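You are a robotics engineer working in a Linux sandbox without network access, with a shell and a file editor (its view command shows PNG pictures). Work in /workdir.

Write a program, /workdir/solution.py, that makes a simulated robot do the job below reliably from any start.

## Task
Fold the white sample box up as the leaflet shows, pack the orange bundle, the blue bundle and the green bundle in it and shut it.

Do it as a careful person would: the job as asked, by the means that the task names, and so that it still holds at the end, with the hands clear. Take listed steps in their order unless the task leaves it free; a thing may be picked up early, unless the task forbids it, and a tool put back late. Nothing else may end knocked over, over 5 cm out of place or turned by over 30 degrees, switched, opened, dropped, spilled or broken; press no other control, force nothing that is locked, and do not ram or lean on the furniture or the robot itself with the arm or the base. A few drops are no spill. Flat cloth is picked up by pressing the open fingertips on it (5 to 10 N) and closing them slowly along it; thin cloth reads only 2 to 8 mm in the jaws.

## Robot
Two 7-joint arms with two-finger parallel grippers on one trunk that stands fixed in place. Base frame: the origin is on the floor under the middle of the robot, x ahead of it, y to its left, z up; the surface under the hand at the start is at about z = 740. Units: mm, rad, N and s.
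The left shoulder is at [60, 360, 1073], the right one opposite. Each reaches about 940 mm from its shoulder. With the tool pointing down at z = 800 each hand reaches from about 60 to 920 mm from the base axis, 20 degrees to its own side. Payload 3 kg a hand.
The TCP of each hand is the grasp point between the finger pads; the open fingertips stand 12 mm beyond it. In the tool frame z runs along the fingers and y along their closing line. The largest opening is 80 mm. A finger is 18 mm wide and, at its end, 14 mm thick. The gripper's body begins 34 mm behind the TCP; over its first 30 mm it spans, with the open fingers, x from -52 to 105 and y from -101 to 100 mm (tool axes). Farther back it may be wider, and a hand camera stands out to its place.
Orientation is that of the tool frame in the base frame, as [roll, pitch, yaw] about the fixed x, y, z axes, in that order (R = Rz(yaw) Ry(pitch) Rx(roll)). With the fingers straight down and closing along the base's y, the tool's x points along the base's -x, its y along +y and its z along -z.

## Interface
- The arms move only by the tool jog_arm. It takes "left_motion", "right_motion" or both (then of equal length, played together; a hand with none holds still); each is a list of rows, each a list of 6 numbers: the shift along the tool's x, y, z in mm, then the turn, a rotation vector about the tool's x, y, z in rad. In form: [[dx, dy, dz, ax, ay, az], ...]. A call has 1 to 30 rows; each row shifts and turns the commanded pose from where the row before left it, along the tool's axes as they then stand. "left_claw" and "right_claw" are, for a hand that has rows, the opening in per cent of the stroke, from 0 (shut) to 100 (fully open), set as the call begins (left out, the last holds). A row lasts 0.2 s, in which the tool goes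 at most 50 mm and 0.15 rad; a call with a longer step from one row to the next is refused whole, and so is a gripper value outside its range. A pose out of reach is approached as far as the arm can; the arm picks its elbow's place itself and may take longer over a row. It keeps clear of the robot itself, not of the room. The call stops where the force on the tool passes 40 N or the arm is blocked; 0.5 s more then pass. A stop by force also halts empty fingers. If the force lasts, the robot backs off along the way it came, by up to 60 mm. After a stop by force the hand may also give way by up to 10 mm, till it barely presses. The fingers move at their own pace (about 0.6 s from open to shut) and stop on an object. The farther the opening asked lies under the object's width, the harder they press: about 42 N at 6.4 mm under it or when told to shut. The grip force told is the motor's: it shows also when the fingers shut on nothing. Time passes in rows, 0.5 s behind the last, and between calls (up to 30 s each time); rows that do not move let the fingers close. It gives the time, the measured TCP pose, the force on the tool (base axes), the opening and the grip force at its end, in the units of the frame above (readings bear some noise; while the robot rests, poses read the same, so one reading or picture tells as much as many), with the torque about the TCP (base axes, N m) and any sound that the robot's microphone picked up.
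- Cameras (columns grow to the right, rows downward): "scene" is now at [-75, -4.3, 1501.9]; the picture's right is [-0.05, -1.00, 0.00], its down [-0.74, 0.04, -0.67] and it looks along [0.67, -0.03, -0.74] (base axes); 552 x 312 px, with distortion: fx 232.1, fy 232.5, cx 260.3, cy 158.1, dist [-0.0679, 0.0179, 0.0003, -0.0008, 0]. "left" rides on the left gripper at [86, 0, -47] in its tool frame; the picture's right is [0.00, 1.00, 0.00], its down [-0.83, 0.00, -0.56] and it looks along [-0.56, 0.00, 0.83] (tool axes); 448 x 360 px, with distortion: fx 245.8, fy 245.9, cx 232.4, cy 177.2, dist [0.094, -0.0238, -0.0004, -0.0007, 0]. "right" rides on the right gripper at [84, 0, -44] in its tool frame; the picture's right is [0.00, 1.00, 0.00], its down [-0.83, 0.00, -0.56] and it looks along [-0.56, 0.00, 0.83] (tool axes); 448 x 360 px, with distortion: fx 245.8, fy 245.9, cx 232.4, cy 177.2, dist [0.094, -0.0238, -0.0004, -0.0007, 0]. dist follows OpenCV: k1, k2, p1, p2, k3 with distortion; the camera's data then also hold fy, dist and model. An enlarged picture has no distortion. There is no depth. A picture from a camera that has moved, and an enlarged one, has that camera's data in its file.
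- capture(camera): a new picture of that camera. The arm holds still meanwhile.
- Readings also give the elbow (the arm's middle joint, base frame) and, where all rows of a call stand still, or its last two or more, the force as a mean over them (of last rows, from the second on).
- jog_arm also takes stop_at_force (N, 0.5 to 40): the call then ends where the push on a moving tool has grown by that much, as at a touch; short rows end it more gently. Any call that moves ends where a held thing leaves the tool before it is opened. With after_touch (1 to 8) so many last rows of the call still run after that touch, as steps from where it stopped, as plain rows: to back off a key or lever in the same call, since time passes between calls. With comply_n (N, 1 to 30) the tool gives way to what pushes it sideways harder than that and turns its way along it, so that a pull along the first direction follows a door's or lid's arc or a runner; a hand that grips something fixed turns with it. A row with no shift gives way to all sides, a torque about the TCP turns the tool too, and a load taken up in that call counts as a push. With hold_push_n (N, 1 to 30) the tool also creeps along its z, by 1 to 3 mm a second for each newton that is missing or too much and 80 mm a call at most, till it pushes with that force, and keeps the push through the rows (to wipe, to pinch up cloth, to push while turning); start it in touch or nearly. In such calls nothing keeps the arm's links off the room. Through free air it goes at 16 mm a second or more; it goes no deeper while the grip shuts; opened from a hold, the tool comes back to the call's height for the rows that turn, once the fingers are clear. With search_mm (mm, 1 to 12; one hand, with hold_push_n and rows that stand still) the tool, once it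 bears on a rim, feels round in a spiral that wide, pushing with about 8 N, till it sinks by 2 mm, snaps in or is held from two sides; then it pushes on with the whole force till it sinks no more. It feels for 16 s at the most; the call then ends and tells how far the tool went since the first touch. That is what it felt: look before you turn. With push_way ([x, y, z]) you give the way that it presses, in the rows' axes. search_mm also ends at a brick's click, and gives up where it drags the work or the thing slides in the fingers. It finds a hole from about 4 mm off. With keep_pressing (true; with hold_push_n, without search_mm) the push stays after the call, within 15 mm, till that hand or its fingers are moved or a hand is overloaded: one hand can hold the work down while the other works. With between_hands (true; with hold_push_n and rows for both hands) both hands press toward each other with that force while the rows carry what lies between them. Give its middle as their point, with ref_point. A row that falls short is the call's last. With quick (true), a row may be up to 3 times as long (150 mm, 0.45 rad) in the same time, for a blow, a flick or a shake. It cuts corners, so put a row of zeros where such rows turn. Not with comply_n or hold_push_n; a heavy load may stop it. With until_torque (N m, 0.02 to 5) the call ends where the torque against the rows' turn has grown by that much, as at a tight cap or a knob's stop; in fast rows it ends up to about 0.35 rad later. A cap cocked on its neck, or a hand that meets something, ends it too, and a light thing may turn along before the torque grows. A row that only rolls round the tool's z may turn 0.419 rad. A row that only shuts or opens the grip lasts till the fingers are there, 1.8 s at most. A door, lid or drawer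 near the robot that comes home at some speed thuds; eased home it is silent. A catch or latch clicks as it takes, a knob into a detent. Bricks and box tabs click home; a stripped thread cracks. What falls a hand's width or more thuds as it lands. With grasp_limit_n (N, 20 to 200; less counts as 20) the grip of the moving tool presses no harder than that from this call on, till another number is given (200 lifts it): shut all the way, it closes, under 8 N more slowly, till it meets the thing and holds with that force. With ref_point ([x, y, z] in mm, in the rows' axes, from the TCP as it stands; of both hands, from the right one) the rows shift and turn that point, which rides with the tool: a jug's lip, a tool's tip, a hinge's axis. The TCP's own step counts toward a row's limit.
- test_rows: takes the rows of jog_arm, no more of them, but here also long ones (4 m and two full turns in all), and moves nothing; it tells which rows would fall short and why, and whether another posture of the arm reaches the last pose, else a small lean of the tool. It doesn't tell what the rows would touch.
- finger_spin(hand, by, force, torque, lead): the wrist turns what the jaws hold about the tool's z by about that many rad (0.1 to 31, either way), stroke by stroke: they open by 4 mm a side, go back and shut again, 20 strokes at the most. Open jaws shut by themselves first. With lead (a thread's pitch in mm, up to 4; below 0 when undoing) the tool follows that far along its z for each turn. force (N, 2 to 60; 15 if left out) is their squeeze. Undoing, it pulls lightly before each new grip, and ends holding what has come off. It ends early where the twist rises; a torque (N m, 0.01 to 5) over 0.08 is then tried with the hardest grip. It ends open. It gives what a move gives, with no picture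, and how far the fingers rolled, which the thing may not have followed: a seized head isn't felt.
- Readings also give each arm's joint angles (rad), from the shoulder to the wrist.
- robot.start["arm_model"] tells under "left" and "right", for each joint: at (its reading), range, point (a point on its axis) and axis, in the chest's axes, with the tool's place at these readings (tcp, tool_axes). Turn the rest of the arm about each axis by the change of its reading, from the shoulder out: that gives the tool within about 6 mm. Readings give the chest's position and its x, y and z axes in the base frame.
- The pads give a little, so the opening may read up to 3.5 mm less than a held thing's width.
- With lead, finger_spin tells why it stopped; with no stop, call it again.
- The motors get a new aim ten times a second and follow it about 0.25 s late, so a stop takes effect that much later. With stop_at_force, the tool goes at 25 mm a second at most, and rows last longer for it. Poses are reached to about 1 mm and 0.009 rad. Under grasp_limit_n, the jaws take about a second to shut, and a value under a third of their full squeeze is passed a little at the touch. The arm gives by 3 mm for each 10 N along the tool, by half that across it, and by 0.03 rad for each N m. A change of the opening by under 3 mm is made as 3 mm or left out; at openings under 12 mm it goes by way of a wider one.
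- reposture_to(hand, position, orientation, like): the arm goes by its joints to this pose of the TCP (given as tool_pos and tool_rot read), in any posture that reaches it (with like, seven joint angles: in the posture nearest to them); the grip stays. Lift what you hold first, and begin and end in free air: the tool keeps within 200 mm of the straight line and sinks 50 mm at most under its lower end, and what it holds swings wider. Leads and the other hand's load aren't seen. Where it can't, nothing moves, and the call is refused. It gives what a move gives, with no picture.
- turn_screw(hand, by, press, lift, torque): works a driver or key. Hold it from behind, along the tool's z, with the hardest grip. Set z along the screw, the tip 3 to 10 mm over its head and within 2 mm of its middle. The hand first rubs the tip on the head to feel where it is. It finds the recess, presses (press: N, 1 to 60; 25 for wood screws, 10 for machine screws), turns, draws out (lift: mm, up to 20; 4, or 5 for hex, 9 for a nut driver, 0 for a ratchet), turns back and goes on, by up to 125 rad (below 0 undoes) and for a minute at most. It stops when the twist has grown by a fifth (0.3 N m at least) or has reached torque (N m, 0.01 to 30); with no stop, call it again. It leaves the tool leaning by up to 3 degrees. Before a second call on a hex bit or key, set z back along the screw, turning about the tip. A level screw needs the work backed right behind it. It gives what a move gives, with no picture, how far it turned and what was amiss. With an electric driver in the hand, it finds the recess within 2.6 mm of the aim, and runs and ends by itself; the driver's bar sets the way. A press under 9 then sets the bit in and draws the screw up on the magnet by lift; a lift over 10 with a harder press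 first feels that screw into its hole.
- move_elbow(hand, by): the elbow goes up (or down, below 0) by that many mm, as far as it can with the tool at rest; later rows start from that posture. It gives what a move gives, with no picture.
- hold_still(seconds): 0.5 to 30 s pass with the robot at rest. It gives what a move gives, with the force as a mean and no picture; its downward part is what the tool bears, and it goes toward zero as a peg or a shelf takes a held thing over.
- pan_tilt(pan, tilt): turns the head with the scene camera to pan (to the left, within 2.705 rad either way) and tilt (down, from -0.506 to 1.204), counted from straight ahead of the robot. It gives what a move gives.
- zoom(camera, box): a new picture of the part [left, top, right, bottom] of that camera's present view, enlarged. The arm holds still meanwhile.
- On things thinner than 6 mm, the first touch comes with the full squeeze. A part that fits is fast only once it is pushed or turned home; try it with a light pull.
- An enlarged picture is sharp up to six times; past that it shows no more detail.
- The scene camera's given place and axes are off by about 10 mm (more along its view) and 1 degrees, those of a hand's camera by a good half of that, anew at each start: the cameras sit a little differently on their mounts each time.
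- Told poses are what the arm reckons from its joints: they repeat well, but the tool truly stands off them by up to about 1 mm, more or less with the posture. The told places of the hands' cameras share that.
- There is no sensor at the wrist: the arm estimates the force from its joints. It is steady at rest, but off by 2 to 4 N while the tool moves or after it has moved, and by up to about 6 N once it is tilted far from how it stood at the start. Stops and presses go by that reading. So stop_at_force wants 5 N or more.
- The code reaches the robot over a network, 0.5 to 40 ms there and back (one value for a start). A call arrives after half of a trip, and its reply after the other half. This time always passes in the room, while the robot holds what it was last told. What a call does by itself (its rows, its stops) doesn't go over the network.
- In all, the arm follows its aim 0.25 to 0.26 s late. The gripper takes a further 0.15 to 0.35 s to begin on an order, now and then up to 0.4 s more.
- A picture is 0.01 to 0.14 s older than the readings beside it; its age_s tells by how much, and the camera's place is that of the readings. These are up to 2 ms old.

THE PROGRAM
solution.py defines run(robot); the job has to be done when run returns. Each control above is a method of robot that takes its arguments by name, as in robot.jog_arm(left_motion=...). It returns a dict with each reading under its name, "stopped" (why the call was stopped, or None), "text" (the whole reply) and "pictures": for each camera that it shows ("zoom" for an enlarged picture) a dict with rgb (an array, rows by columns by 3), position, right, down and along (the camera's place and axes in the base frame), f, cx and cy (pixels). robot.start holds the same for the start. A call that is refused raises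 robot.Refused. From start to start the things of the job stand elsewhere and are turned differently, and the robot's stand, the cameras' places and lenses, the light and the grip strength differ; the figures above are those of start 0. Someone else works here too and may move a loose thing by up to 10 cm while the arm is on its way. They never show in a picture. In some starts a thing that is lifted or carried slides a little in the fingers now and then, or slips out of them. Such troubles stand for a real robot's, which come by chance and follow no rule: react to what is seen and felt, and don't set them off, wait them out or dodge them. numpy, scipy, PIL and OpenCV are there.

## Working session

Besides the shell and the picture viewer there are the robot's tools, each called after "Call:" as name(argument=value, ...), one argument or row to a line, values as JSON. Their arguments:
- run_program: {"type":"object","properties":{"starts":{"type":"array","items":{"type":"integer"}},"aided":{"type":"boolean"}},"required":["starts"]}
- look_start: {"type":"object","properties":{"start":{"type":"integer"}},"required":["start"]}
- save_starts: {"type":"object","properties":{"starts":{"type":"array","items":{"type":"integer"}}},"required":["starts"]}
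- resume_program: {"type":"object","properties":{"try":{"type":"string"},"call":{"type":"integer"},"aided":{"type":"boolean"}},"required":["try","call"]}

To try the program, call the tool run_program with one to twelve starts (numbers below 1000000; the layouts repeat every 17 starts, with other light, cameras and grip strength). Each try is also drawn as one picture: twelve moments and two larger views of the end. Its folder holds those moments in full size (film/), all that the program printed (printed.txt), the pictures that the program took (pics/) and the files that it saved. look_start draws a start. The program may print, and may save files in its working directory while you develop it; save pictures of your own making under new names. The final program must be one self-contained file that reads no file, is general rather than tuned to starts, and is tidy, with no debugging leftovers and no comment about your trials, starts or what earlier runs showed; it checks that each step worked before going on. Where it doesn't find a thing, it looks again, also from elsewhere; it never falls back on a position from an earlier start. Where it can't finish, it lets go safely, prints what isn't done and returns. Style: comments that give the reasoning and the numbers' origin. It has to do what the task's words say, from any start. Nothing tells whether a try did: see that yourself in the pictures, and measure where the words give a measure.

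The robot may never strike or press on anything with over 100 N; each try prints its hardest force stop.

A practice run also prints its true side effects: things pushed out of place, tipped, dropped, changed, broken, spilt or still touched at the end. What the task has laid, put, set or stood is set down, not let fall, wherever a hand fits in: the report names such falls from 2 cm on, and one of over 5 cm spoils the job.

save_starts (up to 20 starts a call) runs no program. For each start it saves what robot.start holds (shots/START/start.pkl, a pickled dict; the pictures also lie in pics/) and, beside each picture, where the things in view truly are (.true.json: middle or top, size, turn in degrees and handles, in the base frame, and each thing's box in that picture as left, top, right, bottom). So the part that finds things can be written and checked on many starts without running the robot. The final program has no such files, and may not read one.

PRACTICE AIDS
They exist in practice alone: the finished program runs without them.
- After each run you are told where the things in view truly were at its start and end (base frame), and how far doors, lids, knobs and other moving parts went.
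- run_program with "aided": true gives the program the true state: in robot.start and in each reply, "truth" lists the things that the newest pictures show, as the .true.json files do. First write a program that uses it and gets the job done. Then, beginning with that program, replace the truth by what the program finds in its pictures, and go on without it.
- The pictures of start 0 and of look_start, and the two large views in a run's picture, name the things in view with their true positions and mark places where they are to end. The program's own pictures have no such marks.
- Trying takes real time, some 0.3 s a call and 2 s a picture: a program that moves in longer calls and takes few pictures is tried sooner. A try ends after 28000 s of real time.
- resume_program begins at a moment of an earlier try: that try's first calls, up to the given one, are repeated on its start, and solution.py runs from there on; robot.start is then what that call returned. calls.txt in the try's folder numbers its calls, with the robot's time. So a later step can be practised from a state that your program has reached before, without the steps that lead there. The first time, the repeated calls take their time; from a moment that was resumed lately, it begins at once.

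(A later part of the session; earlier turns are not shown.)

```bash
cd /workdir && cat src/p1.py src/p3.py
```

```text
"""Fold the white sample box, pack the three bundles in it and shut it.

The cameras are first set right on the flat blank, whose die-cut is known.  From then on a model
of the folded box is fitted to the pictures before and after each step, and a step that has not
worked is done again.  Mostly one hand pins the card to the table while the other folds it.

Lengths are in mm, angles in degrees.  The box frame has its origin on the table under the
middle of the box's floor, with u toward the lid, v to the left of that and z up.  A hand is
named by the sign of its side: +1 is the left one, -1 the right one.
"""
import contextlib
import itertools
import re

import cv2
import numpy as np
from scipy.optimize import least_squares
from scipy.spatial.transform import Rotation

X, Y, Z = np.eye(3)
TABLE = 740.0


class Trouble(Exception):
    """A step did not go as it should."""


def vec(*parts):
    return np.array(parts, float)


def sin(angle):
    return np.sin(np.radians(angle))


def cos(angle):
    return np.cos(np.radians(angle))


def heading(angle):
    return vec(cos(angle), sin(angle))


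def turn(axis, angle):
    return Rotation.from_rotvec(np.radians(angle) * np.asarray(axis, float)).as_matrix()


def wrap(angle, period=360):
    return (angle + period / 2) % period - period / 2


def place(pose, points):
    """Points given in the frame of a thing that lies at pose, in the base frame.

    A pose is (x, y, yaw), followed by (height, slope, roll) unless the thing lies on the table.
    """
    points = np.asarray(points, float)
    if len(pose) > 3:
        points = points @ (turn(Y, pose[4]) @ turn(X, pose[5])).T + pose[3] * Z
    return points @ turn(Z, pose[2]).T + vec(pose[0], pose[1], TABLE)


def lying(spot, yaw, height=0, slope=0):
    return vec(spot[0], spot[1], yaw, height, slope, 0)


# ---------------------------------------------------------------- the box and the bundles

# The die-cut as measured on rectified pictures of the flat blank.  The card is 3 mm thick
# and folds about its middle layer.
HALF = 1.5
FLOOR_U, FLOOR_V = 61.4, 126.3
WALL = 53.1
EAR_U, SIDE_V, WING_V = 58.5, 179.5, 166.8
LID_U, LID_V, TUCK_U, END_U = 114.5, 122.3, 227.5, 272.7
MIDDLE = vec(50, 0, 0)
BUNDLE = vec(222, 44, 16)


def both_sides(outline):
    return outline + [(u, -v) for u, v in outline[::-1]]


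# Name: (parent, a point of the crease, its axis such that a positive angle folds up, outline).
PANELS = {
    "floor": (None, None, None, both_sides([(-FLOOR_U, FLOOR_V), (FLOOR_U, FLOOR_V)])),
    "front wall": ("floor", (-FLOOR_U, 0), Y, both_sides([(-114.3, 127.5), (-FLOOR_U, 127.5)])),
    "wall top": ("front wall", (-114.3, 0), Y, both_sides([(-121.3, 123.6), (-114.3, 123.6)])),
    "inner wall": ("wall top", (-121.3, 0), Y, both_sides(
        [(-172.4, 52.5), (-175.4, 54), (-175.4, 85.5), (-172.4, 87), (-172.4, 120.8),
         (-121.3, 123.6)])),
    "back wall": ("floor", (FLOOR_U, 0), -Y, both_sides([(FLOOR_U, FLOOR_V), (LID_U, FLOOR_V)])),
    "lid": ("back wall", (LID_U, 0), -Y, both_sides([(LID_U, LID_V), (TUCK_U, LID_V)])),
    "tuck": ("lid", (TUCK_U, 0), -Y, both_sides([(TUCK_U, 117.5), (END_U, 105.7)])),
}
for _s in (1, -1):
    PANELS["side", _s] = ("floor", (0, _s * FLOOR_V), _s * X, [
        (u, _s * v) for u, v in ((-EAR_U, FLOOR_V), (EAR_U, FLOOR_V), (EAR_U, SIDE_V), (-EAR_U, SIDE_V))])
    PANELS["wing", _s] = ("lid", (0, _s * LID_V), _s * X, [
        (u, _s * v) for u, v in ((121, LID_V), (221.7, LID_V), (203.5, WING_V), (170.5, WING_V),
                                 (151.5, 157.2), (137.5, 148), (127.5, 138.5), (122.3, 130))])
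    for _e in (1, -1):
        PANELS["ear", _s, _e] = (("side", _s), (_e * EAR_U, 0), -_e * Y, [
            (_e * u, _s * v) for u, v in ((EAR_U, 129), (118.3, 129), (118.3, 167.5), (98.3, 177.5), (EAR_U, 177.5))])


# ---------------------------------------------------------------- the arms

NAME = {1: "left", -1: "right"}
# Fingers straight down and closing along y, with the hand's camera toward the robot.
DOWN = np.diag([-1.0, 1, -1])
# The fingertips stand this far beyond the TCP; a finger is this thick at its end.
TIP, FINGER = 12, 13.5
# Where a hand waits: out of the scene camera's sight of the mat.  The joints (the same for
# both, as the arms are mirrored) put the elbow outward, since the forearms meet otherwise.
HOME, HOME_JOINTS = vec(500, 420, 1000), [-1.88, 0.88, 1.85, 2.44, -0.91, 1.22, -1.04]
# With the tool upright a hand gets 797 mm from the axis of its shoulder.
SHOULDER, REACH = vec(60, 360), 780


def across(hand, lean=0, tilt=0):
    """Tool axes with the jaws closing along x and the camera on the hand's own side.

    lean tips the hand back toward the robot, tilt out to its own side.
    """
    return turn(Y, -lean) @ turn(X, -hand * tilt) @ turn(Z, -90 * hand) @ DOWN


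def on_finger(hand, ahead, up=0):
    """For a hand held across, the point ahead of the jaws' middle and up from the tips."""
    return vec(0, hand * ahead, TIP - up)


def side_of(point):
    return 1 if point[1] > 0 else -1


def wrist(hand, pose):
    """Of the two ways round to grip a long thing at pose, the yaw that the wrist has room for."""
    return wrap(pose[2] + 45 * hand, 180) - 45 * hand


def shifted(pose, by):
    return pose[0] + by, pose[1]


def reaches(hand, points):
    return np.linalg.norm(points[..., :2] - SHOULDER * [1, hand], axis=-1) < REACH


def shortfall(reply):
    """What a reply says of poses that were missed by more than the arm gives anyway."""
    text = " ".join(f"{key}: {reply[key]}" for key in reply if "out of reach" in key)
    misses = re.findall(r"short by ([\d.]+) mm and ([\d.]+) rad", text)
    return "" if misses and all(float(mm) < 3 and float(rad) < 0.1 for mm, rad in misses) else text


class Arms:
    """Moves the tools through poses, each a (position, axes) of the TCP in the base frame."""

    def __init__(self, robot):
        self.robot, self.reply, self.heard = robot, robot.start, ""
        self.aim = {hand: self.pose(hand) for hand in NAME}

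    def call(self, control, **arguments):
        try:
            reply = getattr(self.robot, control)(**arguments)
        except self.robot.Refused as refusal:
            raise Trouble(f"{control} was refused: {refusal}") from refusal
        if "left_tool_pos" in reply:
            self.reply = reply
        self.heard += reply.get("heard") or ""
        return reply

    def reading(self, hand, what):
        return np.array(self.reply[f"{NAME[hand]}_{what}"], float)

    def pose(self, hand):
        return self.reading(hand, "tool_pos"), Rotation.from_euler("xyz", self.reading(hand, "tool_rot")).as_matrix()

    def lag(self, hand):
        """How far the tool is from its aim; the arm gives, so this also tells of a contact."""
        return self.pose(hand)[0] - self.aim[hand][0]

    def take_aim(self, hand):
        """After a stop, the robot's aim is where the tool would be without its load: the arm
        gives 0.3 mm a newton along the tool and half that across it."""
        position, axes = self.pose(hand)
        self.aim[hand] = position - axes @ (vec(0.15, 0.15, 0.3) * (self.reading(hand, "wrist_force") @ axes)), axes

    def wait(self, seconds):
        self.call("hold_still", seconds=seconds)

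    def move(self, paths, jaws=None, step=30, swing=8, still=0, carrying=False, **options):
        """Take each hand through its list of poses, by at most step mm and swing degrees a row.

        jaws gives openings in mm, still adds rows at rest.  Tells whether a touch that was
        asked for ended the move; any other stop or a pose not reached is trouble.
        """
        rows = self.rows(paths, step, swing, still)
        claws = {f"{NAME[hand]}_claw": float(opening) / 0.8 for hand, opening in (jaws or {}).items()}
        while rows:
            motions = {f"{NAME[hand]}_motion": [] for hand in paths}
            for row in rows[:30]:
                for hand, (position, axes) in row.items():
                    last_position, last_axes = self.aim[hand]
                    spin = Rotation.from_matrix(last_axes.T @ axes).as_rotvec()
                    motions[f"{NAME[hand]}_motion"].append(np.r_[(position - last_position) @ last_axes, spin].tolist())
                    self.aim[hand] = position, axes
            reply = self.call("jog_arm", **motions, **claws, **options)
            stop = reply["stopped"] or shortfall(reply)
            if not stop:
                rows, claws = rows[30:], {}
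                continue
            for hand in paths:
                self.take_aim(hand)
            if "held thing" in stop and not carrying:
                # Card that only lay between the jaws has come clear of them; go on.
                rest = rows[min(int(re.search(r"row (\d+)", stop)[1]), len(rows) - 1):]
                rows, claws = self.rows({hand: [row[hand] for row in rest] for hand in paths}, step, swing, 0), {}
            elif "stop_at_force" in options and "as much as was asked" in stop:
                return True
            else:
                raise Trouble(stop)
        return False

    def rows(self, paths, step, swing, still):
        """The poses between, one {hand: pose} a row; the hands pass their poses together."""
        rows, here = [], {hand: self.aim[hand] for hand in paths}
        for index in range(max(map(len, paths.values()))):
            goal = {hand: path[min(index, len(path) - 1)] for hand, path in paths.items()}
            shift = {hand: goal[hand][0] - here[hand][0] for hand in paths}
            spin = {hand: Rotation.from_matrix(here[hand][1].T @ goal[hand][1]).as_rotvec() for hand in paths}
            count = int(max(max(np.linalg.norm(shift[hand]) / step, np.degrees(np.linalg.norm(spin[hand])) / swing)
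                            for hand in paths) - 1e-6) + 1
            rows += [{hand: (here[hand][0] + share * shift[hand],
                             here[hand][1] @ Rotation.from_rotvec(share * spin[hand]).as_matrix()) for hand in paths}
                     for share in np.arange(1, count + 1) / count]
            here = goal
        return rows + [here] * still

    def fly(self, paths, jaws=None, **options):
        """A quick move through free air, put right if the robot's aim has drifted from ours."""
        self.move(paths, jaws, step=48, **options)
        adrift = [hand for hand in paths if np.linalg.norm(self.lag(hand)) > 2
                  or np.abs(self.pose(hand)[1] - self.aim[hand][1]).max() > 0.015]
        if adrift:
            self.aim.update({hand: self.pose(hand) for hand in adrift})
            self.move({hand: paths[hand][-1:] for hand in adrift}, **options)

    def grip(self, hand, opening, **options):
        """Work the jaws on the spot and give the opening that they come to."""
        try:
            self.move({hand: [self.aim[hand]]}, {hand: opening}, still=4, **options)
        except Trouble:
            # The jolt of the jaws meeting a thing can stop a call; a lasting load stops it again.
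            self.move({hand: [self.aim[hand]]}, {hand: opening}, still=4, **options)
        return float(self.reading(hand, "opening"))

    def back_off(self, hand, by):
        """Leave a contact.  A press or a hold moves the robot's aim, so ours is taken anew."""
        self.aim[hand] = self.pose(hand)
        self.move({hand: [shifted(self.aim[hand], by)]}, still=1)
        self.aim[hand] = self.pose(hand)

    def let_go(self):
        """From any state, free the fingers and draw them out the way they point."""
        for hand in NAME:
            self.aim[hand] = self.pose(hand)
            if self.aim[hand][0][2] < TABLE + 230:
                with contextlib.suppress(Trouble):
                    # Empty shut jaws stay shut, lest they push the card beside them.
                    if self.reading(hand, "opening") > 1:
                        self.grip(hand, min(80, self.reading(hand, "opening") + 16), grasp_limit_n=200)
                    self.back_off(hand, -70 * self.aim[hand][1][:, 2])
                    self.back_off(hand, 60 * Z)

    def home(self):
        goals = {hand: (HOME * [1, hand, 1], across(hand)) for hand in NAME}
        with contextlib.suppress(Trouble):
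            self.fly({hand: [goal] for hand, goal in goals.items()})
        for hand, (position, axes) in goals.items():
            if np.abs(self.reading(hand, "joint angles") - HOME_JOINTS).max() > 0.2:
                self.call("reposture_to", hand=NAME[hand], position=position.tolist(), like=HOME_JOINTS,
                          orientation=Rotation.from_matrix(axes).as_euler("xyz").tolist())
                self.aim[hand] = self.pose(hand)


# ---------------------------------------------------------------- room on the table

# A patch is (u from, u to, v from, v to).  A claim is a pose with patches in its frame.
BUNDLE_POINTS = np.array([(u, v, 0) for u in np.linspace(-111, 111, 13) for v in (-22, 22)])
GRIP_POINTS = np.array([(u, v, 0) for u in (-12, 12) for v in (-42, -30, 30, 42)])
BODY_POINTS = np.array([(u, v, 0) for u in (-25, 25) for v in (-101, 0, 101)])
BUNDLE_PATCH, GRIP_PATCH = (-111, 111, -22, 22), (-12, 12, -42, 42)
# The folded tray; the same with room for a finger's thick root between it and a bundle;
# and all that may stand up, with the ears at their widest.
TRAY_PATCH, TRAY_ROOM, RAISED_PATCH = (-63, 61, -128, 128), (-63, 61, -158, 158), (-120, 275, -160, 160)


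def footprint(folds, height=0):
    """The patches that those of the box's panels cover which reach above that height."""
    return [(u.min(), u.max(), v.min(), v.max())
            for u, v, z in (corners(folds, name).T for name in PANELS) if z.max() > height]


def finger_patch(side, u, edge):
    """What the shut fingers take up when they come down beside a flap's edge."""
    return (u - 11, u + 11, *sorted((side * edge, side * (edge + 6 + 2 * FINGER))))


def gap(points, claims):
    """The least distance from each set of points (the last axis but one) to the claims."""
    least = np.inf
    for pose, patches in claims:
        local = (points[..., :2] - pose[:2]) @ turn(Z, pose[2])[:2, :2]
        for u0, u1, v0, v1 in patches:
            beyond = np.maximum(np.maximum(vec(u0, v0) - local, local - vec(u1, v1)), 0)
            least = np.minimum(least, np.hypot(beyond[..., 0], beyond[..., 1]).min(-1))
    return least


def slide_path(start, goal):
    """Box poses from start to goal, with the turn made about its middle, where it needs least room."""
    first = vec(*place(start, MIDDLE)[:2], start[2])
    last = vec(*place(goal, MIDDLE)[:2], start[2] + wrap(goal[2] - start[2]))
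    stops = [first, last]
    if abs(last[2] - first[2]) > 45:
        # A long turn is made on the spot and further forward, which leaves the mat's back
        # corners to the bundles.
        stops[1:1] = [vec(last[0] - 45, last[1], yaw) for yaw in (first[2], last[2])]
    stages = np.concatenate([np.linspace(a, b, 4 + int(abs(b[2] - a[2]) / 8)) for a, b in zip(stops, stops[1:])])
    return [stage - turn(Z, stage[2]) @ MIDDLE for stage in stages]
```

```bash
cd /workdir && cat src/p2.py; cat src/dev.py; cat mk.sh rs.sh rs2.sh lg.sh sm.sh
```

```text
def outline_edges(outline, spacing, z=0):
    """Edge samples along a closed outline, clear of its corners.

    A sample is three points: one on the edge, one 1 mm outward and one 1 mm along it.
    """
    corners = np.array([(*corner, z) for corner in outline], float)
    following = np.roll(corners, -1, 0)
    up = np.sign(np.cross(corners, following)[:, 2].sum()) * Z
    edges = []
    for a, b in zip(corners, following):
        length = np.linalg.norm(b - a)
        along = (b - a) / length
        for distance in np.linspace(0, length, int(length / spacing) + 2)[1:-1]:
            point = a + distance * along
            edges.append([point, point + np.cross(along, up), point + along])
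    return np.array(edges)


def flat_map():
    """For each square millimetre of the flat blank, the number of its panel (0 outside)."""
    labels = np.zeros((600, 600), np.uint8)
    for number, panel in enumerate(PANELS.values(), 1):
        cv2.fillPoly(labels, [np.int32(np.round(np.array(panel[3]) + 300))], number)
    return labels


FLAT_MAP = flat_map()
RIMS = {name: outline_edges(panel[3], 5) for name, panel in PANELS.items()}

# The orange frame that is printed on the lid's outside.
PRINT = outline_edges(both_sides([(138, 106), (204, 106)]), 5, -HALF)
# Seen from outside, these panels end at this u against a steep face that lies in the shade.
BROWS = {"wall top": -114.3, "lid": TUCK_U}


def panel_at(points):
    u, v = np.clip(points[:, :2] + 300.5, 0, 599).astype(int).T
    return FLAT_MAP[v, u]


def panel_frames(folds):
    """For each panel, the (rotation, shift) from the flat blank to the folded box."""
    frames = {"floor": (np.eye(3), HALF * Z)}
    for name, (parent, point, axis, _) in PANELS.items():
        if parent:
            rotation, shift = frames[parent]
            fold, point = turn(axis, folds.get(name, 0)), vec(*point, 0)
            frames[name] = rotation @ fold, shift + rotation @ (point - fold @ point)
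    return frames


def corners(folds, name):
    rotation, shift = panel_frames(folds)[name]
    return np.array([(*corner, 0) for corner in PANELS[name][3]]) @ rotation.T + shift


def first_hit(frames, eye, points):
    """How far behind each point its sight line first meets card (below 0: in front of it)."""
    distance = np.linalg.norm(points - eye, axis=1)
    nearest = np.full(len(points), np.inf)
    for number, name in enumerate(PANELS, 1):
        rotation, shift = frames[name]
        start, ways = (eye - shift) @ rotation, (points - eye) @ rotation / distance[:, None]
        slope = np.copysign(np.maximum(np.abs(ways[:, 2]), 1e-6), ways[:, 2])
        reach = (np.copysign(HALF, start[2]) - start[2]) / slope
        met = (panel_at(start + reach[:, None] * ways) == number) & (reach > 0)
        nearest[met] = np.minimum(nearest, reach)[met]
    return nearest - distance


def box_edges(folds, eye, names=PANELS):
    """The edges where white faces end against something darker, as seen from the eye (box frame)."""
    frames = panel_frames(folds)
    edges, brows = [], []
    for name in names:
        rotation, shift = frames[name]
        sight = (eye - shift) @ rotation - RIMS[name][:, 0]
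        shows = np.abs(sight[:, 2]) > 0.15 * np.linalg.norm(sight, axis=1)
        face = RIMS[name] + (HALF * np.sign(sight[:, 2:]) * Z)[:, None]
        brow = (np.abs(face[:, 0, 0] - BROWS.get(name, np.inf)) < 0.1) & (sight[:, 2] < 0)
        face[brow] += HALF * X
        edges.append((face @ rotation.T + shift)[shows])
        brows.append(brow[shows])
    edges, brows = np.concatenate(edges), np.concatenate(brows)
    points, outward = edges[:, 0], edges[:, 1] - edges[:, 0]
    own, near, far = first_hit(frames, eye, np.vstack([points + d * outward for d in (-2.5, 2.5, 6)])).reshape(3, -1)
    # The foot of a wall is lost in its shadow.
    return edges[(own > -2) & (brows | np.isinf(near) & np.isinf(far)) & (points[:, 2] > 2.5)]


def box_cuts(folds, eye, names=PANELS):
    """The brown lines that face the eye: the raised panels' cut edges and the print (box frame)."""
    frames = panel_frames(folds)
    cuts = []
    for name in names:
        rotation, shift = frames[name]
        rim = RIMS[name]
        outward, sight = rim[:, 1] - rim[:, 0], (eye - shift) @ rotation - rim[:, 0]
        beside = rim[:, 0] + 1.5 * outward
        shows = (np.sum(sight * outward, 1) > 0.45 * np.linalg.norm(sight, axis=1)) & (panel_at(beside) == 0)
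        cuts.append((np.stack([rim[:, 0], rim[:, 0] + Z, rim[:, 2], beside], 1) @ rotation.T + shift)[shows])
        if name == "lid" and ((eye - shift) @ rotation)[2] < -0.3 * np.linalg.norm(eye):
            cuts.append(PRINT[:, [0, 1, 2, 0]] @ rotation.T + shift)
    cuts = np.concatenate(cuts)
    return cuts[(cuts[:, 0, 2] > 10) & (first_hit(frames, eye, cuts[:, 3]) > -0.5), :3]


# ---------------------------------------------------------------- pictures

class View:
    """A picture and its camera.  fix corrects the camera's told place: a small turn (rad)
    and a shift, both in the camera's own axes."""

    def __init__(self, picture, fix=np.zeros(6)):
        self.rgb = np.asarray(picture["rgb"], np.float32)
        # The weakest of the three colours tells white card from wood, mat and print alike.
        self.white = cv2.GaussianBlur(self.rgb.min(2), (0, 0), 0.6)
        self.brown = cv2.GaussianBlur(np.log((self.rgb[..., 0] + 15) / (self.rgb[..., 2] + 15)), (0, 0), 0.7)
        self.told_axes = np.array([picture["right"], picture["down"], picture["along"]], float)
        self.told_eye = np.array(picture["position"], float)
        self.focal = vec(picture["f"], picture.get("fy", picture["f"]))
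        self.centre = vec(picture["cx"], picture["cy"])
        self.lens = np.array(picture.get("dist", np.zeros(5)), float)
        self.correct(fix)

    def correct(self, fix):
        self.axes = Rotation.from_rotvec(fix[:3]).as_matrix() @ self.told_axes
        self.eye = self.told_eye + fix[3:] @ self.told_axes

    def eye_in(self, pose):
        return (self.eye - vec(pose[0], pose[1], TABLE)) @ turn(Z, pose[2])

    def project(self, points):
        ray = (points - self.eye) @ self.axes.T
        depth = np.maximum(ray[..., 2], 1)
        x, y = np.clip(ray[..., 0] / depth, -1.6, 1.6), np.clip(ray[..., 1] / depth, -1.6, 1.6)
        k1, k2, p1, p2, k3 = self.lens
        r2 = x * x + y * y
        radial = 1 + r2 * (k1 + r2 * (k2 + r2 * k3))
        bent = np.stack([x * radial + 2 * p1 * x * y + p2 * (r2 + 2 * x * x),
                         y * radial + 2 * p2 * x * y + p1 * (r2 + 2 * y * y)], -1)
        return bent * self.focal + self.centre

    def shows(self, pixels):
        return np.all((pixels >= 1) & (pixels <= vec(*self.white.shape[::-1]) - 2), -1)

    def sample(self, image, pixels):
        pixels = pixels.astype(np.float32)
        return cv2.remap(image, pixels[..., 0], pixels[..., 1], cv2.INTER_LINEAR,
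                         borderMode=cv2.BORDER_REPLICATE)

    def from_above(self, image, xs, ys, z=0):
        """The image laid flat on a level plane, rows along x and columns along y."""
        pixels = self.project(np.stack(np.broadcast_arrays(xs[:, None], ys, TABLE + z), -1))
        return self.sample(image, pixels), self.shows(pixels)

    def peaks(self, edges, window, image, spread, response):
        """Where, within window px across each edge, the response to the image's profile is
        greatest.  Gives the pixels found, the edges' normals in the picture and the responses."""
        pixels, normals = edge_normals(self.project(edges))
        offsets = np.arange(-window - 0.5, window + 0.6, 0.5)
        along = (normals[:, ::-1] * [-1, 1])[:, None]

        def profile(shift):
            lines = pixels[:, None] + (offsets + shift)[:, None] * normals[:, None]
            return np.mean([self.sample(image, lines + d * along) for d in range(-spread, spread + 1)], 0)

        if not len(edges):
            return pixels, normals, np.zeros(0)
        strength, height = response(profile)
        rows, best = np.arange(len(edges)), strength[:, 1:-1].argmax(1) + 1
        before, peak, after = (strength[rows, best + k] for k in (-1, 0, 1))
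        fine = np.clip((after - before) / np.maximum(4 * peak - 2 * before - 2 * after, 1e-4), -1, 1)
        found = pixels + (offsets[best] + 0.5 * fine)[:, None] * normals
        return found, normals, height[rows, best] * self.shows(found)

    def steps(self, edges, window, image=None):
        """Drops from bright to dark.  A true edge loses 45 % of its brightness within 2 px,
        which counts as 1; grain and creases lose a tenth."""
        def response(profile):
            inside, outside = profile(-1), profile(1)
            return inside - outside, (inside - outside) / (inside + 10) / 0.45

        return self.peaks(edges, window, self.white if image is None else image, 1, response)

    def ridges(self, cuts, window):
        """Brown lines.  A cut edge is a sixth browner than what lies beside it, which counts as 1."""
        def response(profile):
            beside = 2 + 2 * self.focal[0] / np.linalg.norm(cuts[0, 0] - self.eye)
            middle, flanks = profile(0), np.array([profile(-beside), profile(beside)])
            return middle - flanks.mean(0), (middle - flanks.max(0)) * 6

        # Averaged over a whole wave of the corrugation.
        return self.peaks(cuts, window, self.brown, 3, response)


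def edge_normals(edges):
    """Points and outward unit normals of edge samples that were brought into a plane."""
    along = edges[:, 2, :2] - edges[:, 0, :2]
    normals = along[:, ::-1] * [1, -1] / (np.linalg.norm(along, axis=1)[:, None] + 1e-9)
    return edges[:, 0, :2], normals * np.sign(np.sum(normals * (edges[:, 1] - edges[:, 0])[:, :2], 1))[:, None]


# From this response on, a step or a ridge is taken as seen.
CLEAR = 0.35


def search(view, image, edges, centre, reach, yaws, step=4):
    """The poses near centre at which the edges best meet drops in the image, best first."""
    span, margin = int(reach / step), int(np.abs(edges).max() * 2 / step) + 2
    grid = step * np.arange(-span - margin, span + margin + 1)
    top, shown = view.from_above(cv2.GaussianBlur(image, (0, 0), 0.7), centre[0] + grid, centre[1] + grid)
    slope_x, slope_y = np.gradient(cv2.GaussianBlur(np.log(top + 15), (0, 0), 1.1))
    # Clipping makes the score count edges met instead of favouring a few harsh ones.
    drops = [np.clip(-slope_x * cos(a) - slope_y * sin(a), -0.05, 0.1) * shown for a in np.arange(0, 360, 15)]
    results = []
    for yaw in yaws:
        rays = place((*centre[:2], yaw), edges) - view.eye
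        points, normals = edge_normals(view.eye + rays * (TABLE - view.eye[2]) / rays[..., 2:])
        cells = np.clip(np.round((points - centre[:2]) / step).astype(int) + margin, 0, 2 * margin)
        ways = np.round(np.degrees(np.arctan2(normals[:, 1], normals[:, 0])) / 15).astype(int) % 24
        score = sum(drops[way][i:i + 2 * span + 1, j:j + 2 * span + 1] for (i, j), way in zip(cells, ways))
        i, j = np.unravel_index(score.argmax(), score.shape)
        results.append((score[i, j], vec(centre[0] + step * (i - span), centre[1] + step * (j - span), yaw)))
    return [pose for _, pose in sorted(results, key=lambda result: -result[0])]


def fit_pose(view, edges, pose, windows=(5, 3, 2, 2), image=None, cuts=np.zeros((0, 3, 3))):
    """Refine a pose on the picture; also gives the share of edges and cuts that agree."""
    start, points = np.array(pose, float), np.concatenate([edges[:, 0], cuts[:, 0]])
    for window in windows:
        found, normals, height = map(np.concatenate, zip(view.steps(place(pose, edges), window, image),
                                                         view.ridges(place(pose, cuts), window)))
        # Shaded faces give weak steps that are easily mistaken, so strong ones count more.
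        weights = (height > CLEAR) * np.clip(height, 0, 1) ** 1.5

        def misses(guess):
            return np.sum((view.project(place(guess, points)) - found) * normals, 1)

        def costs(guess):
            # The slight pull toward the start keeps what the picture doesn't show.
            return np.r_[weights * np.arctan(misses(guess) * 3 / window), 0.03 * (guess - start)]

        pose = least_squares(costs, pose).x
    return pose, np.mean((height > CLEAR) & (np.abs(misses(pose)) < 0.6 * windows[-1]))


def fit_box(view, folds, pose, windows=(5, 3, 2, 2), unsure=()):
    """Refine the box's pose on all its panels but the unsure ones."""
    eye, names = view.eye_in(pose), [name for name in PANELS if name not in unsure]
    return fit_pose(view, box_edges(folds, eye, names), pose, windows, cuts=box_cuts(folds, eye, names))


def find_box(view, folds, centre, reach, yaws, windows=(5, 3, 2, 2)):
    """The box's pose near centre and the share of its outline that the picture confirms."""
    results = []
    for yaw_group in np.array_split(yaws, 1 + len(yaws) // 16):
        edges = box_edges(folds, view.eye_in((*centre[:2], yaw_group.mean())))
        pose = search(view, view.white, edges[::3], centre, reach, yaw_group)[0]
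        results.append(fit_box(view, folds, pose, windows))
    return max(results, key=lambda result: result[1])


def calibrate(shots, pose):
    """Find the flat blank's true pose and every camera's fix from (camera, view) pairs.

    The cameras are told wrong by some 10 mm, but the arms' own poses are good.  A hand
    camera's error turns with the hand while the blank stays, so pictures from several sides
    tell the two apart; the blank in turn is the target that sets the scene camera right.
    Also gives the share of edges that agree in the worst picture.
    """
    cameras = sorted({camera for camera, _ in shots})
    told_error = vec(0.015, 0.015, 0.015, 8, 8, 8)
    seen_at = [find_box(view, {}, pose, 60, pose[2] + np.arange(-4.0, 4.1, 2))[0] for _, view in shots]
    guess = np.r_[pose, np.zeros(7 * len(cameras))]

    def misses(guess):
        for (camera, view), (points, found, normals) in zip(shots, matches):
            own = guess[3:].reshape(-1, 7)[cameras.index(camera)]
            view.correct(own[:6] * told_error)
            # The last number of a camera is how far, in px, white bleeds past its edge.
            yield np.sum((view.project(place(guess[:3], points)) - found) * normals, 1) + 0.3 * own[6]

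    for window in (6, 4, 2, 2):
        matches, counts = [], []
        for (_, view), seen in zip(shots, seen_at):
            edges = box_edges({}, view.eye_in(seen))
            found, normals, height = view.steps(place(seen, edges), window)
            clear = height > CLEAR
            matches.append((edges[clear, 0], found[clear], normals[clear]))
            counts.append(max(50, view.shows(found).sum()))
        guess = least_squares(lambda guess: np.concatenate([*misses(guess), guess[3:]]), guess,
                              loss="soft_l1" if window == 6 else "cauchy", f_scale=window / 4).x
        agree = min(np.sum(np.abs(miss) < 1.2) / count for miss, count in zip(misses(guess), counts))
        seen_at = [guess[:3]] * len(shots)
    return guess[:3], dict(zip(cameras, guess[3:].reshape(-1, 7)[:, :6] * told_error)), agree


def fit_folds(view, pose, folds, *choices):
    """Measure fold angles by trying them; a choice is (names, angles), and each of its
    angles is either one for all the names or one for each.

    Gives the folds that fit best and how clearly those panels' edges show there (0 to 1).
    """
    names = [name for group, _ in choices for name in group]
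    results = []
    for angles in itertools.product(*(angles for _, angles in choices)):
        tried = dict(folds)
        for (group, _), angle in zip(choices, angles):
            tried.update(zip(group, np.broadcast_to(angle, len(group)).tolist()))
        seen = np.r_[view.steps(place(pose, box_edges(tried, view.eye_in(pose), names)), 0)[2],
                     view.ridges(place(pose, box_cuts(tried, view.eye_in(pose), names)), 0)[2]]
        clearness = np.clip(seen, -0.3, 1).sum() / (len(seen) + 4)
        results.append((tried, clearness))
    return max(results, key=lambda result: result[1])


def rectangle(u0, u1, half_width):
    return both_sides([(u0, half_width), (u1, half_width)])


def inward(edges):
    """The same edges for a shape that is darker than what lies round it."""
    return np.stack([edges[:, 0], 2 * edges[:, 0] - edges[:, 1], edges[:, 2]], 1)


# The top of a bundle, measured on rectified pictures: white, with two coloured fields that
# the paper band parts.
FIELDS = np.concatenate([outline_edges(rectangle(*ends, 18.8), 4, BUNDLE[2])
                         for ends in ((-91, -44.5), (-14.5, 103.5))])
BUNDLE_RIM = outline_edges(rectangle(-111, 111, 22), 4, BUNDLE[2])


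def balanced(view, white):
    """The picture's three colours without the camera's cast; white is the card's colour."""
    return cv2.split(cv2.GaussianBlur(view.rgb, (0, 0), 0.7) * np.float32(white.mean() / white) + 8)


def colourfulness(view, colour, white):
    """An image that is bright where the picture has a bundle's colour."""
    red, green, blue = balanced(view, white)
    ratio = {"orange": np.minimum(red / green, green / blue),
             "blue": blue / np.maximum(red, green),
             "green": green / np.maximum(red, blue)}[colour]
    return 100 * np.clip(ratio, 1, 2) ** 2


def fit_bundle(view, image, pose, lie=np.zeros(6)):
    """Refine a bundle's pose on its colour, then on its white border; gives the share of edges
    that agree, too.  lie is how it is raised and tipped besides."""
    fields, rim = (place(lie, edges) - TABLE * Z for edges in (FIELDS, BUNDLE_RIM))
    pose, coloured = fit_pose(view, fields, pose, (4, 2), image)
    pose, bordered = fit_pose(view, np.concatenate([inward(fields), rim]), pose, (2, 1.5))
    return pose, np.sqrt(coloured * bordered)


def find_bundle(view, colour, white, centre, reach, yaws, height=0, slope=0):
    """The pose of a bundle that lies at this height and slope, and its fit."""
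    image, lie = colourfulness(view, colour, white), lying((0, 0), 0, height, slope)
    poses = search(view, image, place(lie, FIELDS[::2]) - TABLE * Z, centre, reach, yaws, 3)[:4]
    pose, share = max((fit_bundle(view, image, pose, lie) for pose in poses), key=lambda result: result[1])
    return lying(pose, pose[2], height, slope), share


def find_bundle_astray(view, colour, white, centre):
    """The whole pose of a bundle that may have come down on something, and its fit.  From as
    close as a hand's camera, its size and shape tell how it lies."""
    # Level on the card, on other bundles or across the walls, or leaning with one end down.
    lies = [(height, 0) for height in (3, 25, 50)]
    lies += [(3 + BUNDLE[0] / 2 * abs(sin(slope)), slope) for slope in (-24, -12, 12, 24)]
    results = []
    for lie in lies:
        pose, _ = find_bundle(view, colour, white, centre, 110, np.arange(0.0, 360, 4), *lie)
        for _ in range(2):
            pose, share = fit_bundle(view, colourfulness(view, colour, white), pose)
        results.append((pose, share))
    return max(results, key=lambda result: result[1])


# The work mat is this deep, and the table's front edge lies this far before it.
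MAT_DEPTH, MAT_MARGIN = 460, 32


def find_mat(view, white, centre):
    """The pose of the middle of the mat's front edge and its half width, or None.

    The robot faces its table squarely.  The mat is what lies round centre as far as the
    first strips of bare wood.
    """
    red, green, blue = balanced(view, white)
    orange = cv2.dilate(np.uint8(red > 1.55 * green), np.ones((5, 5), np.uint8))
    wood = np.float32((red > 1.1 * green) & (red > 1.4 * blue) & (orange == 0))
    outward = np.arange(100.0, 480, 2)

    def first_wood(start, way, half_width):
        across = np.arange(-half_width, half_width, 5.0)[:, None] * np.cross(Z, way)
        share = view.sample(wood, view.project(vec(*start, TABLE) + outward[:, None, None] * way + across)).mean(1)
        onset = np.r_[0, 0, share[4:] - share[:-4], 0, 0] > 0.2
        return outward[onset.argmax()] + 2 if onset.any() else np.nan

    front = centre[0] - first_wood(centre[:2], -X, 300)
    left, right = (first_wood((front + MAT_DEPTH / 2, centre[1]), way, 200) for way in (Y, -Y))
    return None if np.isnan(left + right) else (vec(front, centre[1] + (left - right) / 2, 0), (left + right) / 2)


# ---- development trace (not part of the final program)
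import sys, pickle, traceback
np.set_printoptions(precision=1,suppress=True,linewidth=200)
_lf=open('log.txt','w')
def LOG(*a): print(*a,file=_lf,flush=True)
def print(*a,_p=print,**k):
    _p(*a,**k)
    if 'file' not in k: LOG('PRINT',*a)
_SH={'right front ear':'RF','right back ear':'RB','left front ear':'LF','left back ear':'LB','right side':'RS','left side':'LS','front wall':'FW','wall top':'WT','inner wall':'IW','back wall':'BW','lid':'LID','lid flap':'TK','right lid wing':'RW','left lid wing':'LW'}
_pk=open('states.pkl','wb'); _LIM=np.array([[-2.862,2.862],[-1.728,1.728],[-2.862,2.862],[0.105,3.037],[-2.862,2.862],[-0.576,3.124],[-3.648,2.077]])
_T={}; _N=[0]; _J=[None]; _BASE=0
def _where():
    st=[f for f in traceback.extract_stack()[:-2] if f.name not in('go','fly','move','call','grip','back_off','wait','attempt','run','<lambda>','action','done','_w','_call','<listcomp>','<module>') and 'solution' in f.filename]
    return '%s:%d'%(st[-1].name,st[-1].lineno) if st else '?'
def _call(self,control,_o=Arms.call,**kw):
    r=_o(self,control,**kw); _N[0]+=1; ch=[]
    for t in r.get('truth') or []:
        n=t['name']
        if n=='white sample box': k,v='box',(*map(int,t['centre'][:2]),int(t['yaw']+90),t['tilt'])
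        elif n[17:] in _SH and 'now' in t: k,v=_SH[n[17:]],round(t['now'],1)
        elif n.endswith('bundle') and 'goal' not in n: k,v=n[:2],(*map(int,t['centre']),int(t['yaw']),t['tilt'])
        else: continue
        if k not in _T or (abs(_T[k]-v)>.45 if not isinstance(v,tuple) else _T[k]!=v): _T[k]=v; ch.append('%s=%s'%(k,str(v).replace(' ','')))
    if control in('capture','zoom'):
        j=_J[0]; pic=dict(list(r['pictures'].values())[0] if control=='capture' else r['pictures']['zoom']); pic['rgb']=np.array(pic['rgb'],np.uint8)
        if j is not None and r.get('truth'): pickle.dump(dict(call=_N[0],pic=pic,T=dict(_T),where=[f.name for f in traceback.extract_stack() if 'solution' in f.filename],folds=dict(j.folds),box=j.box,fix=j.fix,white=j.white,bundles=dict(j.bundles),cam=kw['camera']),_pk); _pk.flush()
        if not ch: return r
    s=''
    for h in NAME:
        if NAME[h]+'_motion' in kw: s+=' %s F%s d%s o%.1f'%(NAME[h][0],self.reading(h,'wrist_force').round().astype(int),self.lag(h),self.reading(h,'opening'))
        q=self.reading(h,'joint angles'); m=np.minimum(q-_LIM[:,0],_LIM[:,1]-q)
        if NAME[h]+'_motion' in kw and m.min()<.15: s+=' LIM%d:%.2f'%(m.argmin()+1,m.min())
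    LOG('#%d t%.0f %s%s'%(_N[0],self.reply['time_s'],_where(),s if control=='jog_arm' else ' '+control),*ch,*(['STOP',r['stopped'][:140]] if r.get('stopped') else []),*(['HEARD',r['heard']] if r.get('heard') else []),*['SHORT '+k[:5]+r[k] for k in r if 'out of reach' in k])
    return r
Arms.call=_call
def _trace(name,fmt):
    o=globals()[name]
    def _w(*a,**k):
        r=o(*a,**k); LOG('  SEE',_where(),name,fmt(r,a)); return r
    globals()[name]=_w
_trace('calibrate',lambda r,a:'%s %.2f'%(r[0],r[2]))
_trace('find_mat',lambda r,a:r)
_fb=find_bundle
def find_bundle(*a):
    r=_fb(*a)
    if sys._getframe(1).f_code.co_name!='find_bundle_astray': LOG('  SEE',_where(),'find_bundle %s %s %.2f'%(a[1],r[0][:3],r[1]))
    return r
_trace('find_bundle_astray',lambda r,a:'%s %s fit=%.2f'%(a[1],*r))
def _wi(self,*a,_o=Job.way_in):
    r=_o(self,*a); LOG('  way_in',a,r); return r
Job.way_in=_wi
_K={('ear',-1,-1):'RF',('ear',-1,1):'RB',('ear',1,-1):'LF',('ear',1,1):'LB',('side',-1):'RS',('side',1):'LS','front wall':'FW','back wall':'BW','lid':'LID','tuck':'TK',('wing',-1):'RW',('wing',1):'LW'}
_trace('fit_folds',lambda r,a:'%s %.2f'%(' '.join('%s %s(%s)'%(_K[g[0]],float(r[0][g[0]]),_T.get(_K[g[0]])) for g,_ in a[3:]),r[1]))
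def _rf(self,*a,_o=Eyes.refind_box):
    r=_o(self,*a); t=_T.get('box'); e=wrap(r[0]-vec(*t[:3])-[.5,.5*np.sign(t[1]),0]) if t else r[0]
    LOG('  SEE',sys._getframe(1).f_code.co_name,'box %s %.2f'%r,'err',e,'BAD' if t and np.abs(e).max()>2.2 else 'ok'); return r
Eyes.refind_box=_rf
_fx=fit_box
def fit_box(*a,**k):
    r=_fx(*a,**k)
    if sys._getframe(1).f_code.co_name=='raise_lid': LOG('  FLAT %.2f'%r[1],r[0]-a[2])
    return r
def _init(self,robot,_o=Eyes.__init__): _o(self,robot); _J[0]=self
Eyes.__init__=_init
def _mark(name):
    o=getattr(Job,name)
    def _w(self,*a,**k):
        LOG('STAGE',name,'call',_N[0],'STATE',repr({k:(v.round(2).tolist() if isinstance(v,np.ndarray) else {q:np.round(w,5).tolist() for q,w in v.items()} if isinstance(v,dict) else float(v) if isinstance(v,np.floating) else v) for k,v in vars(self).items() if k not in('arms','scene')}))
        return o(self,*a,**k)
    setattr(Job,name,_w)
for _n in('fold_sides','fold_ears','fold_front','fold_lid_flaps','pack','shut'): _mark(_n)
def resume(robot,state,call):
    j=Job(robot); _N[0]=call
    for k,v in state.items(): setattr(j,k,np.array(v) if k in('box','mat','white') else {q:np.r_[w,0,0,0][:6] if k=='bundles' else np.array(w) if k!='folds' else w for q,w in v.items()} if isinstance(v,dict) else v)
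    j.scene=j.picture('scene'); return j
cd /workdir; cat src/p[1-4].py src/dev.py $1 > solution.py; python3 -m pyflakes solution.py 2>/dev/null | head; python3 -c "import ast;ast.parse(open('solution.py').read())"
# sh rs.sh run stage [more stages..] : build a resume program, print the call number
d=$(ls -d /workdir/runs/$1 /workdir/runs/$1_* 2>/dev/null | tail -1); shift
l=$(grep "^STAGE $1 " $d/log.txt | tail -1); n=$(echo "$l" | cut -d' ' -f4)
cat > x.py <<F
def run(robot):
    j=resume(robot,${l#*STATE },$n)
    try:
        for n in "$*".split(): getattr(j,n)()
    except Trouble as t: print('STOPPED',t); j.arms.let_go()
F
sh mk.sh x.py; echo $d $n
# sh rs2.sh run stage call file : resume program with the state of that stage, body from file (uses j)
d=$(ls -d /workdir/runs/$1 /workdir/runs/$1_* 2>/dev/null | tail -1)
l=$(grep "^STAGE $2 " $d/log.txt | tail -1)
{ echo "def run(robot):"; echo "    j=self=resume(robot,${l#*STATE },$3)"; echo "    try:"; sed 's/^/        /' $4; echo "    except Trouble as t: print('STOPPED',t); j.arms.let_go()"; } > x.py
sh mk.sh x.py
# sh lg.sh run [from-pattern] [width] : compact log
d=$(ls -d /workdir/runs/$1 /workdir/runs/$1_* 2>/dev/null | tail -1)
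sed -n "/${2:-.}/,\$p" $d/log.txt | grep -v "SEE.*find_bundle.* \(0\.[6-9]\|1\.\).*\|SEE.* box .* ok$\| home:[0-9]* .*o[0-9.]*$" | sed 's/STATE.*//; s/  */ /g' | cut -c1-${3:-170}
# sh sm.sh run-prefix : what is out of the ordinary in each try
for d in /workdir/runs/$1*; do echo "== ${d##*/} $(grep '^#' $d/log.txt | tail -1 | cut -d' ' -f1,2)"
grep "PRINT\|STOP\|BAD\|SHORT\|calibrate\b.* 0\.[0-7]\|fit_folds.* \(0\.[0-3].\|-0...\)$" $d/log.txt | grep -v "roll_front.*\(held thing\|SHORT\)\|packed and shut" | sed 's/  */ /g; s/; the commanded pose.*//; s/(the readings.*//' | cut -c1-${2:-190} | head -${3:-14}; done
```

```bash
cd /workdir && sh mk.sh && cat runs/067_start1001/printed.txt; cat runs/067_start1008/printed.txt; ls runs/067_start1008 runs/067_start1008/pics | tail -30; tail -30 runs/067_start1008/calls.txt | cut -c1-200
```

```text
While trying to lock the front wall: stopped in row 2 (right hand): the force on the tool passed its limit at 40 N (the readings are from after the stop); the commanded pose is now the measured one
While trying to lock the front wall: stopped in row 22 (left hand): the force on the tool passed its limit at 52 N (the readings are from after the stop); the commanded pose is now the measured one
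While trying to lock the front wall: stopped in row 22 (left hand): the force on the tool passed its limit at 44 N (the readings are from after the stop); the commanded pose is now the measured one
Stopped: could not lock the front wall. Not done: fold and lock the front wall; fold the lid's wings and tuck; pack the bundles; shut the lid.
While trying to fold a wing of the lid: the fingers met something beside the flap
While trying to pack the orange bundle: stopped in row 7 (left hand): the held thing left the tool; the commanded pose is now the measured one
While trying to pack the orange bundle: the orange bundle is not to be seen
While trying to pack the orange bundle: the orange bundle is not to be seen
Stopped: could not pack the orange bundle. Not done: pack the bundles; shut the lid.
432_right.json
432_right.png
435_zoom.json
435_zoom.png
436_zoom.json
436_zoom.png
437_zoom.json
437_zoom.png
439_zoom.json
439_zoom.png
441_left.json
441_left.png
443_zoom.json
443_zoom.png
444_zoom.json
444_zoom.png
446_left.json
446_left.png
449_left.json
449_left.png
453_right.json
453_right.png
456_right.json
456_right.png
459_zoom.json
459_zoom.png
460_zoom.json
460_zoom.png
461_zoom.json
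461_zoom.png
387 618.6 s capture
388 622.9 s jog_arm
389 623.6 s jog_arm
390 623.6 s zoom
391 623.7 s zoom
392 623.7 s zoom
393 624.5 s jog_arm
394 624.5 s zoom
395 628.2 s jog_arm
396 628.2 s capture
397 632.5 s jog_arm
398 632.8 s zoom
399 633.2 s zoom
400 636.7 s jog_arm
401 636.8 s capture
402 639.7 s jog_arm
403 643.3 s jog_arm
404 643.4 s capture
405 647.7 s jog_arm
406 651.0 s jog_arm
407 651.1 s capture
408 654.0 s jog_arm
409 657.6 s jog_arm
410 657.7 s capture
411 662.4 s jog_arm
412 663.1 s jog_arm
413 663.1 s zoom
414 663.2 s zoom
415 663.3 s zoom
416 664.1 s jog_arm
```

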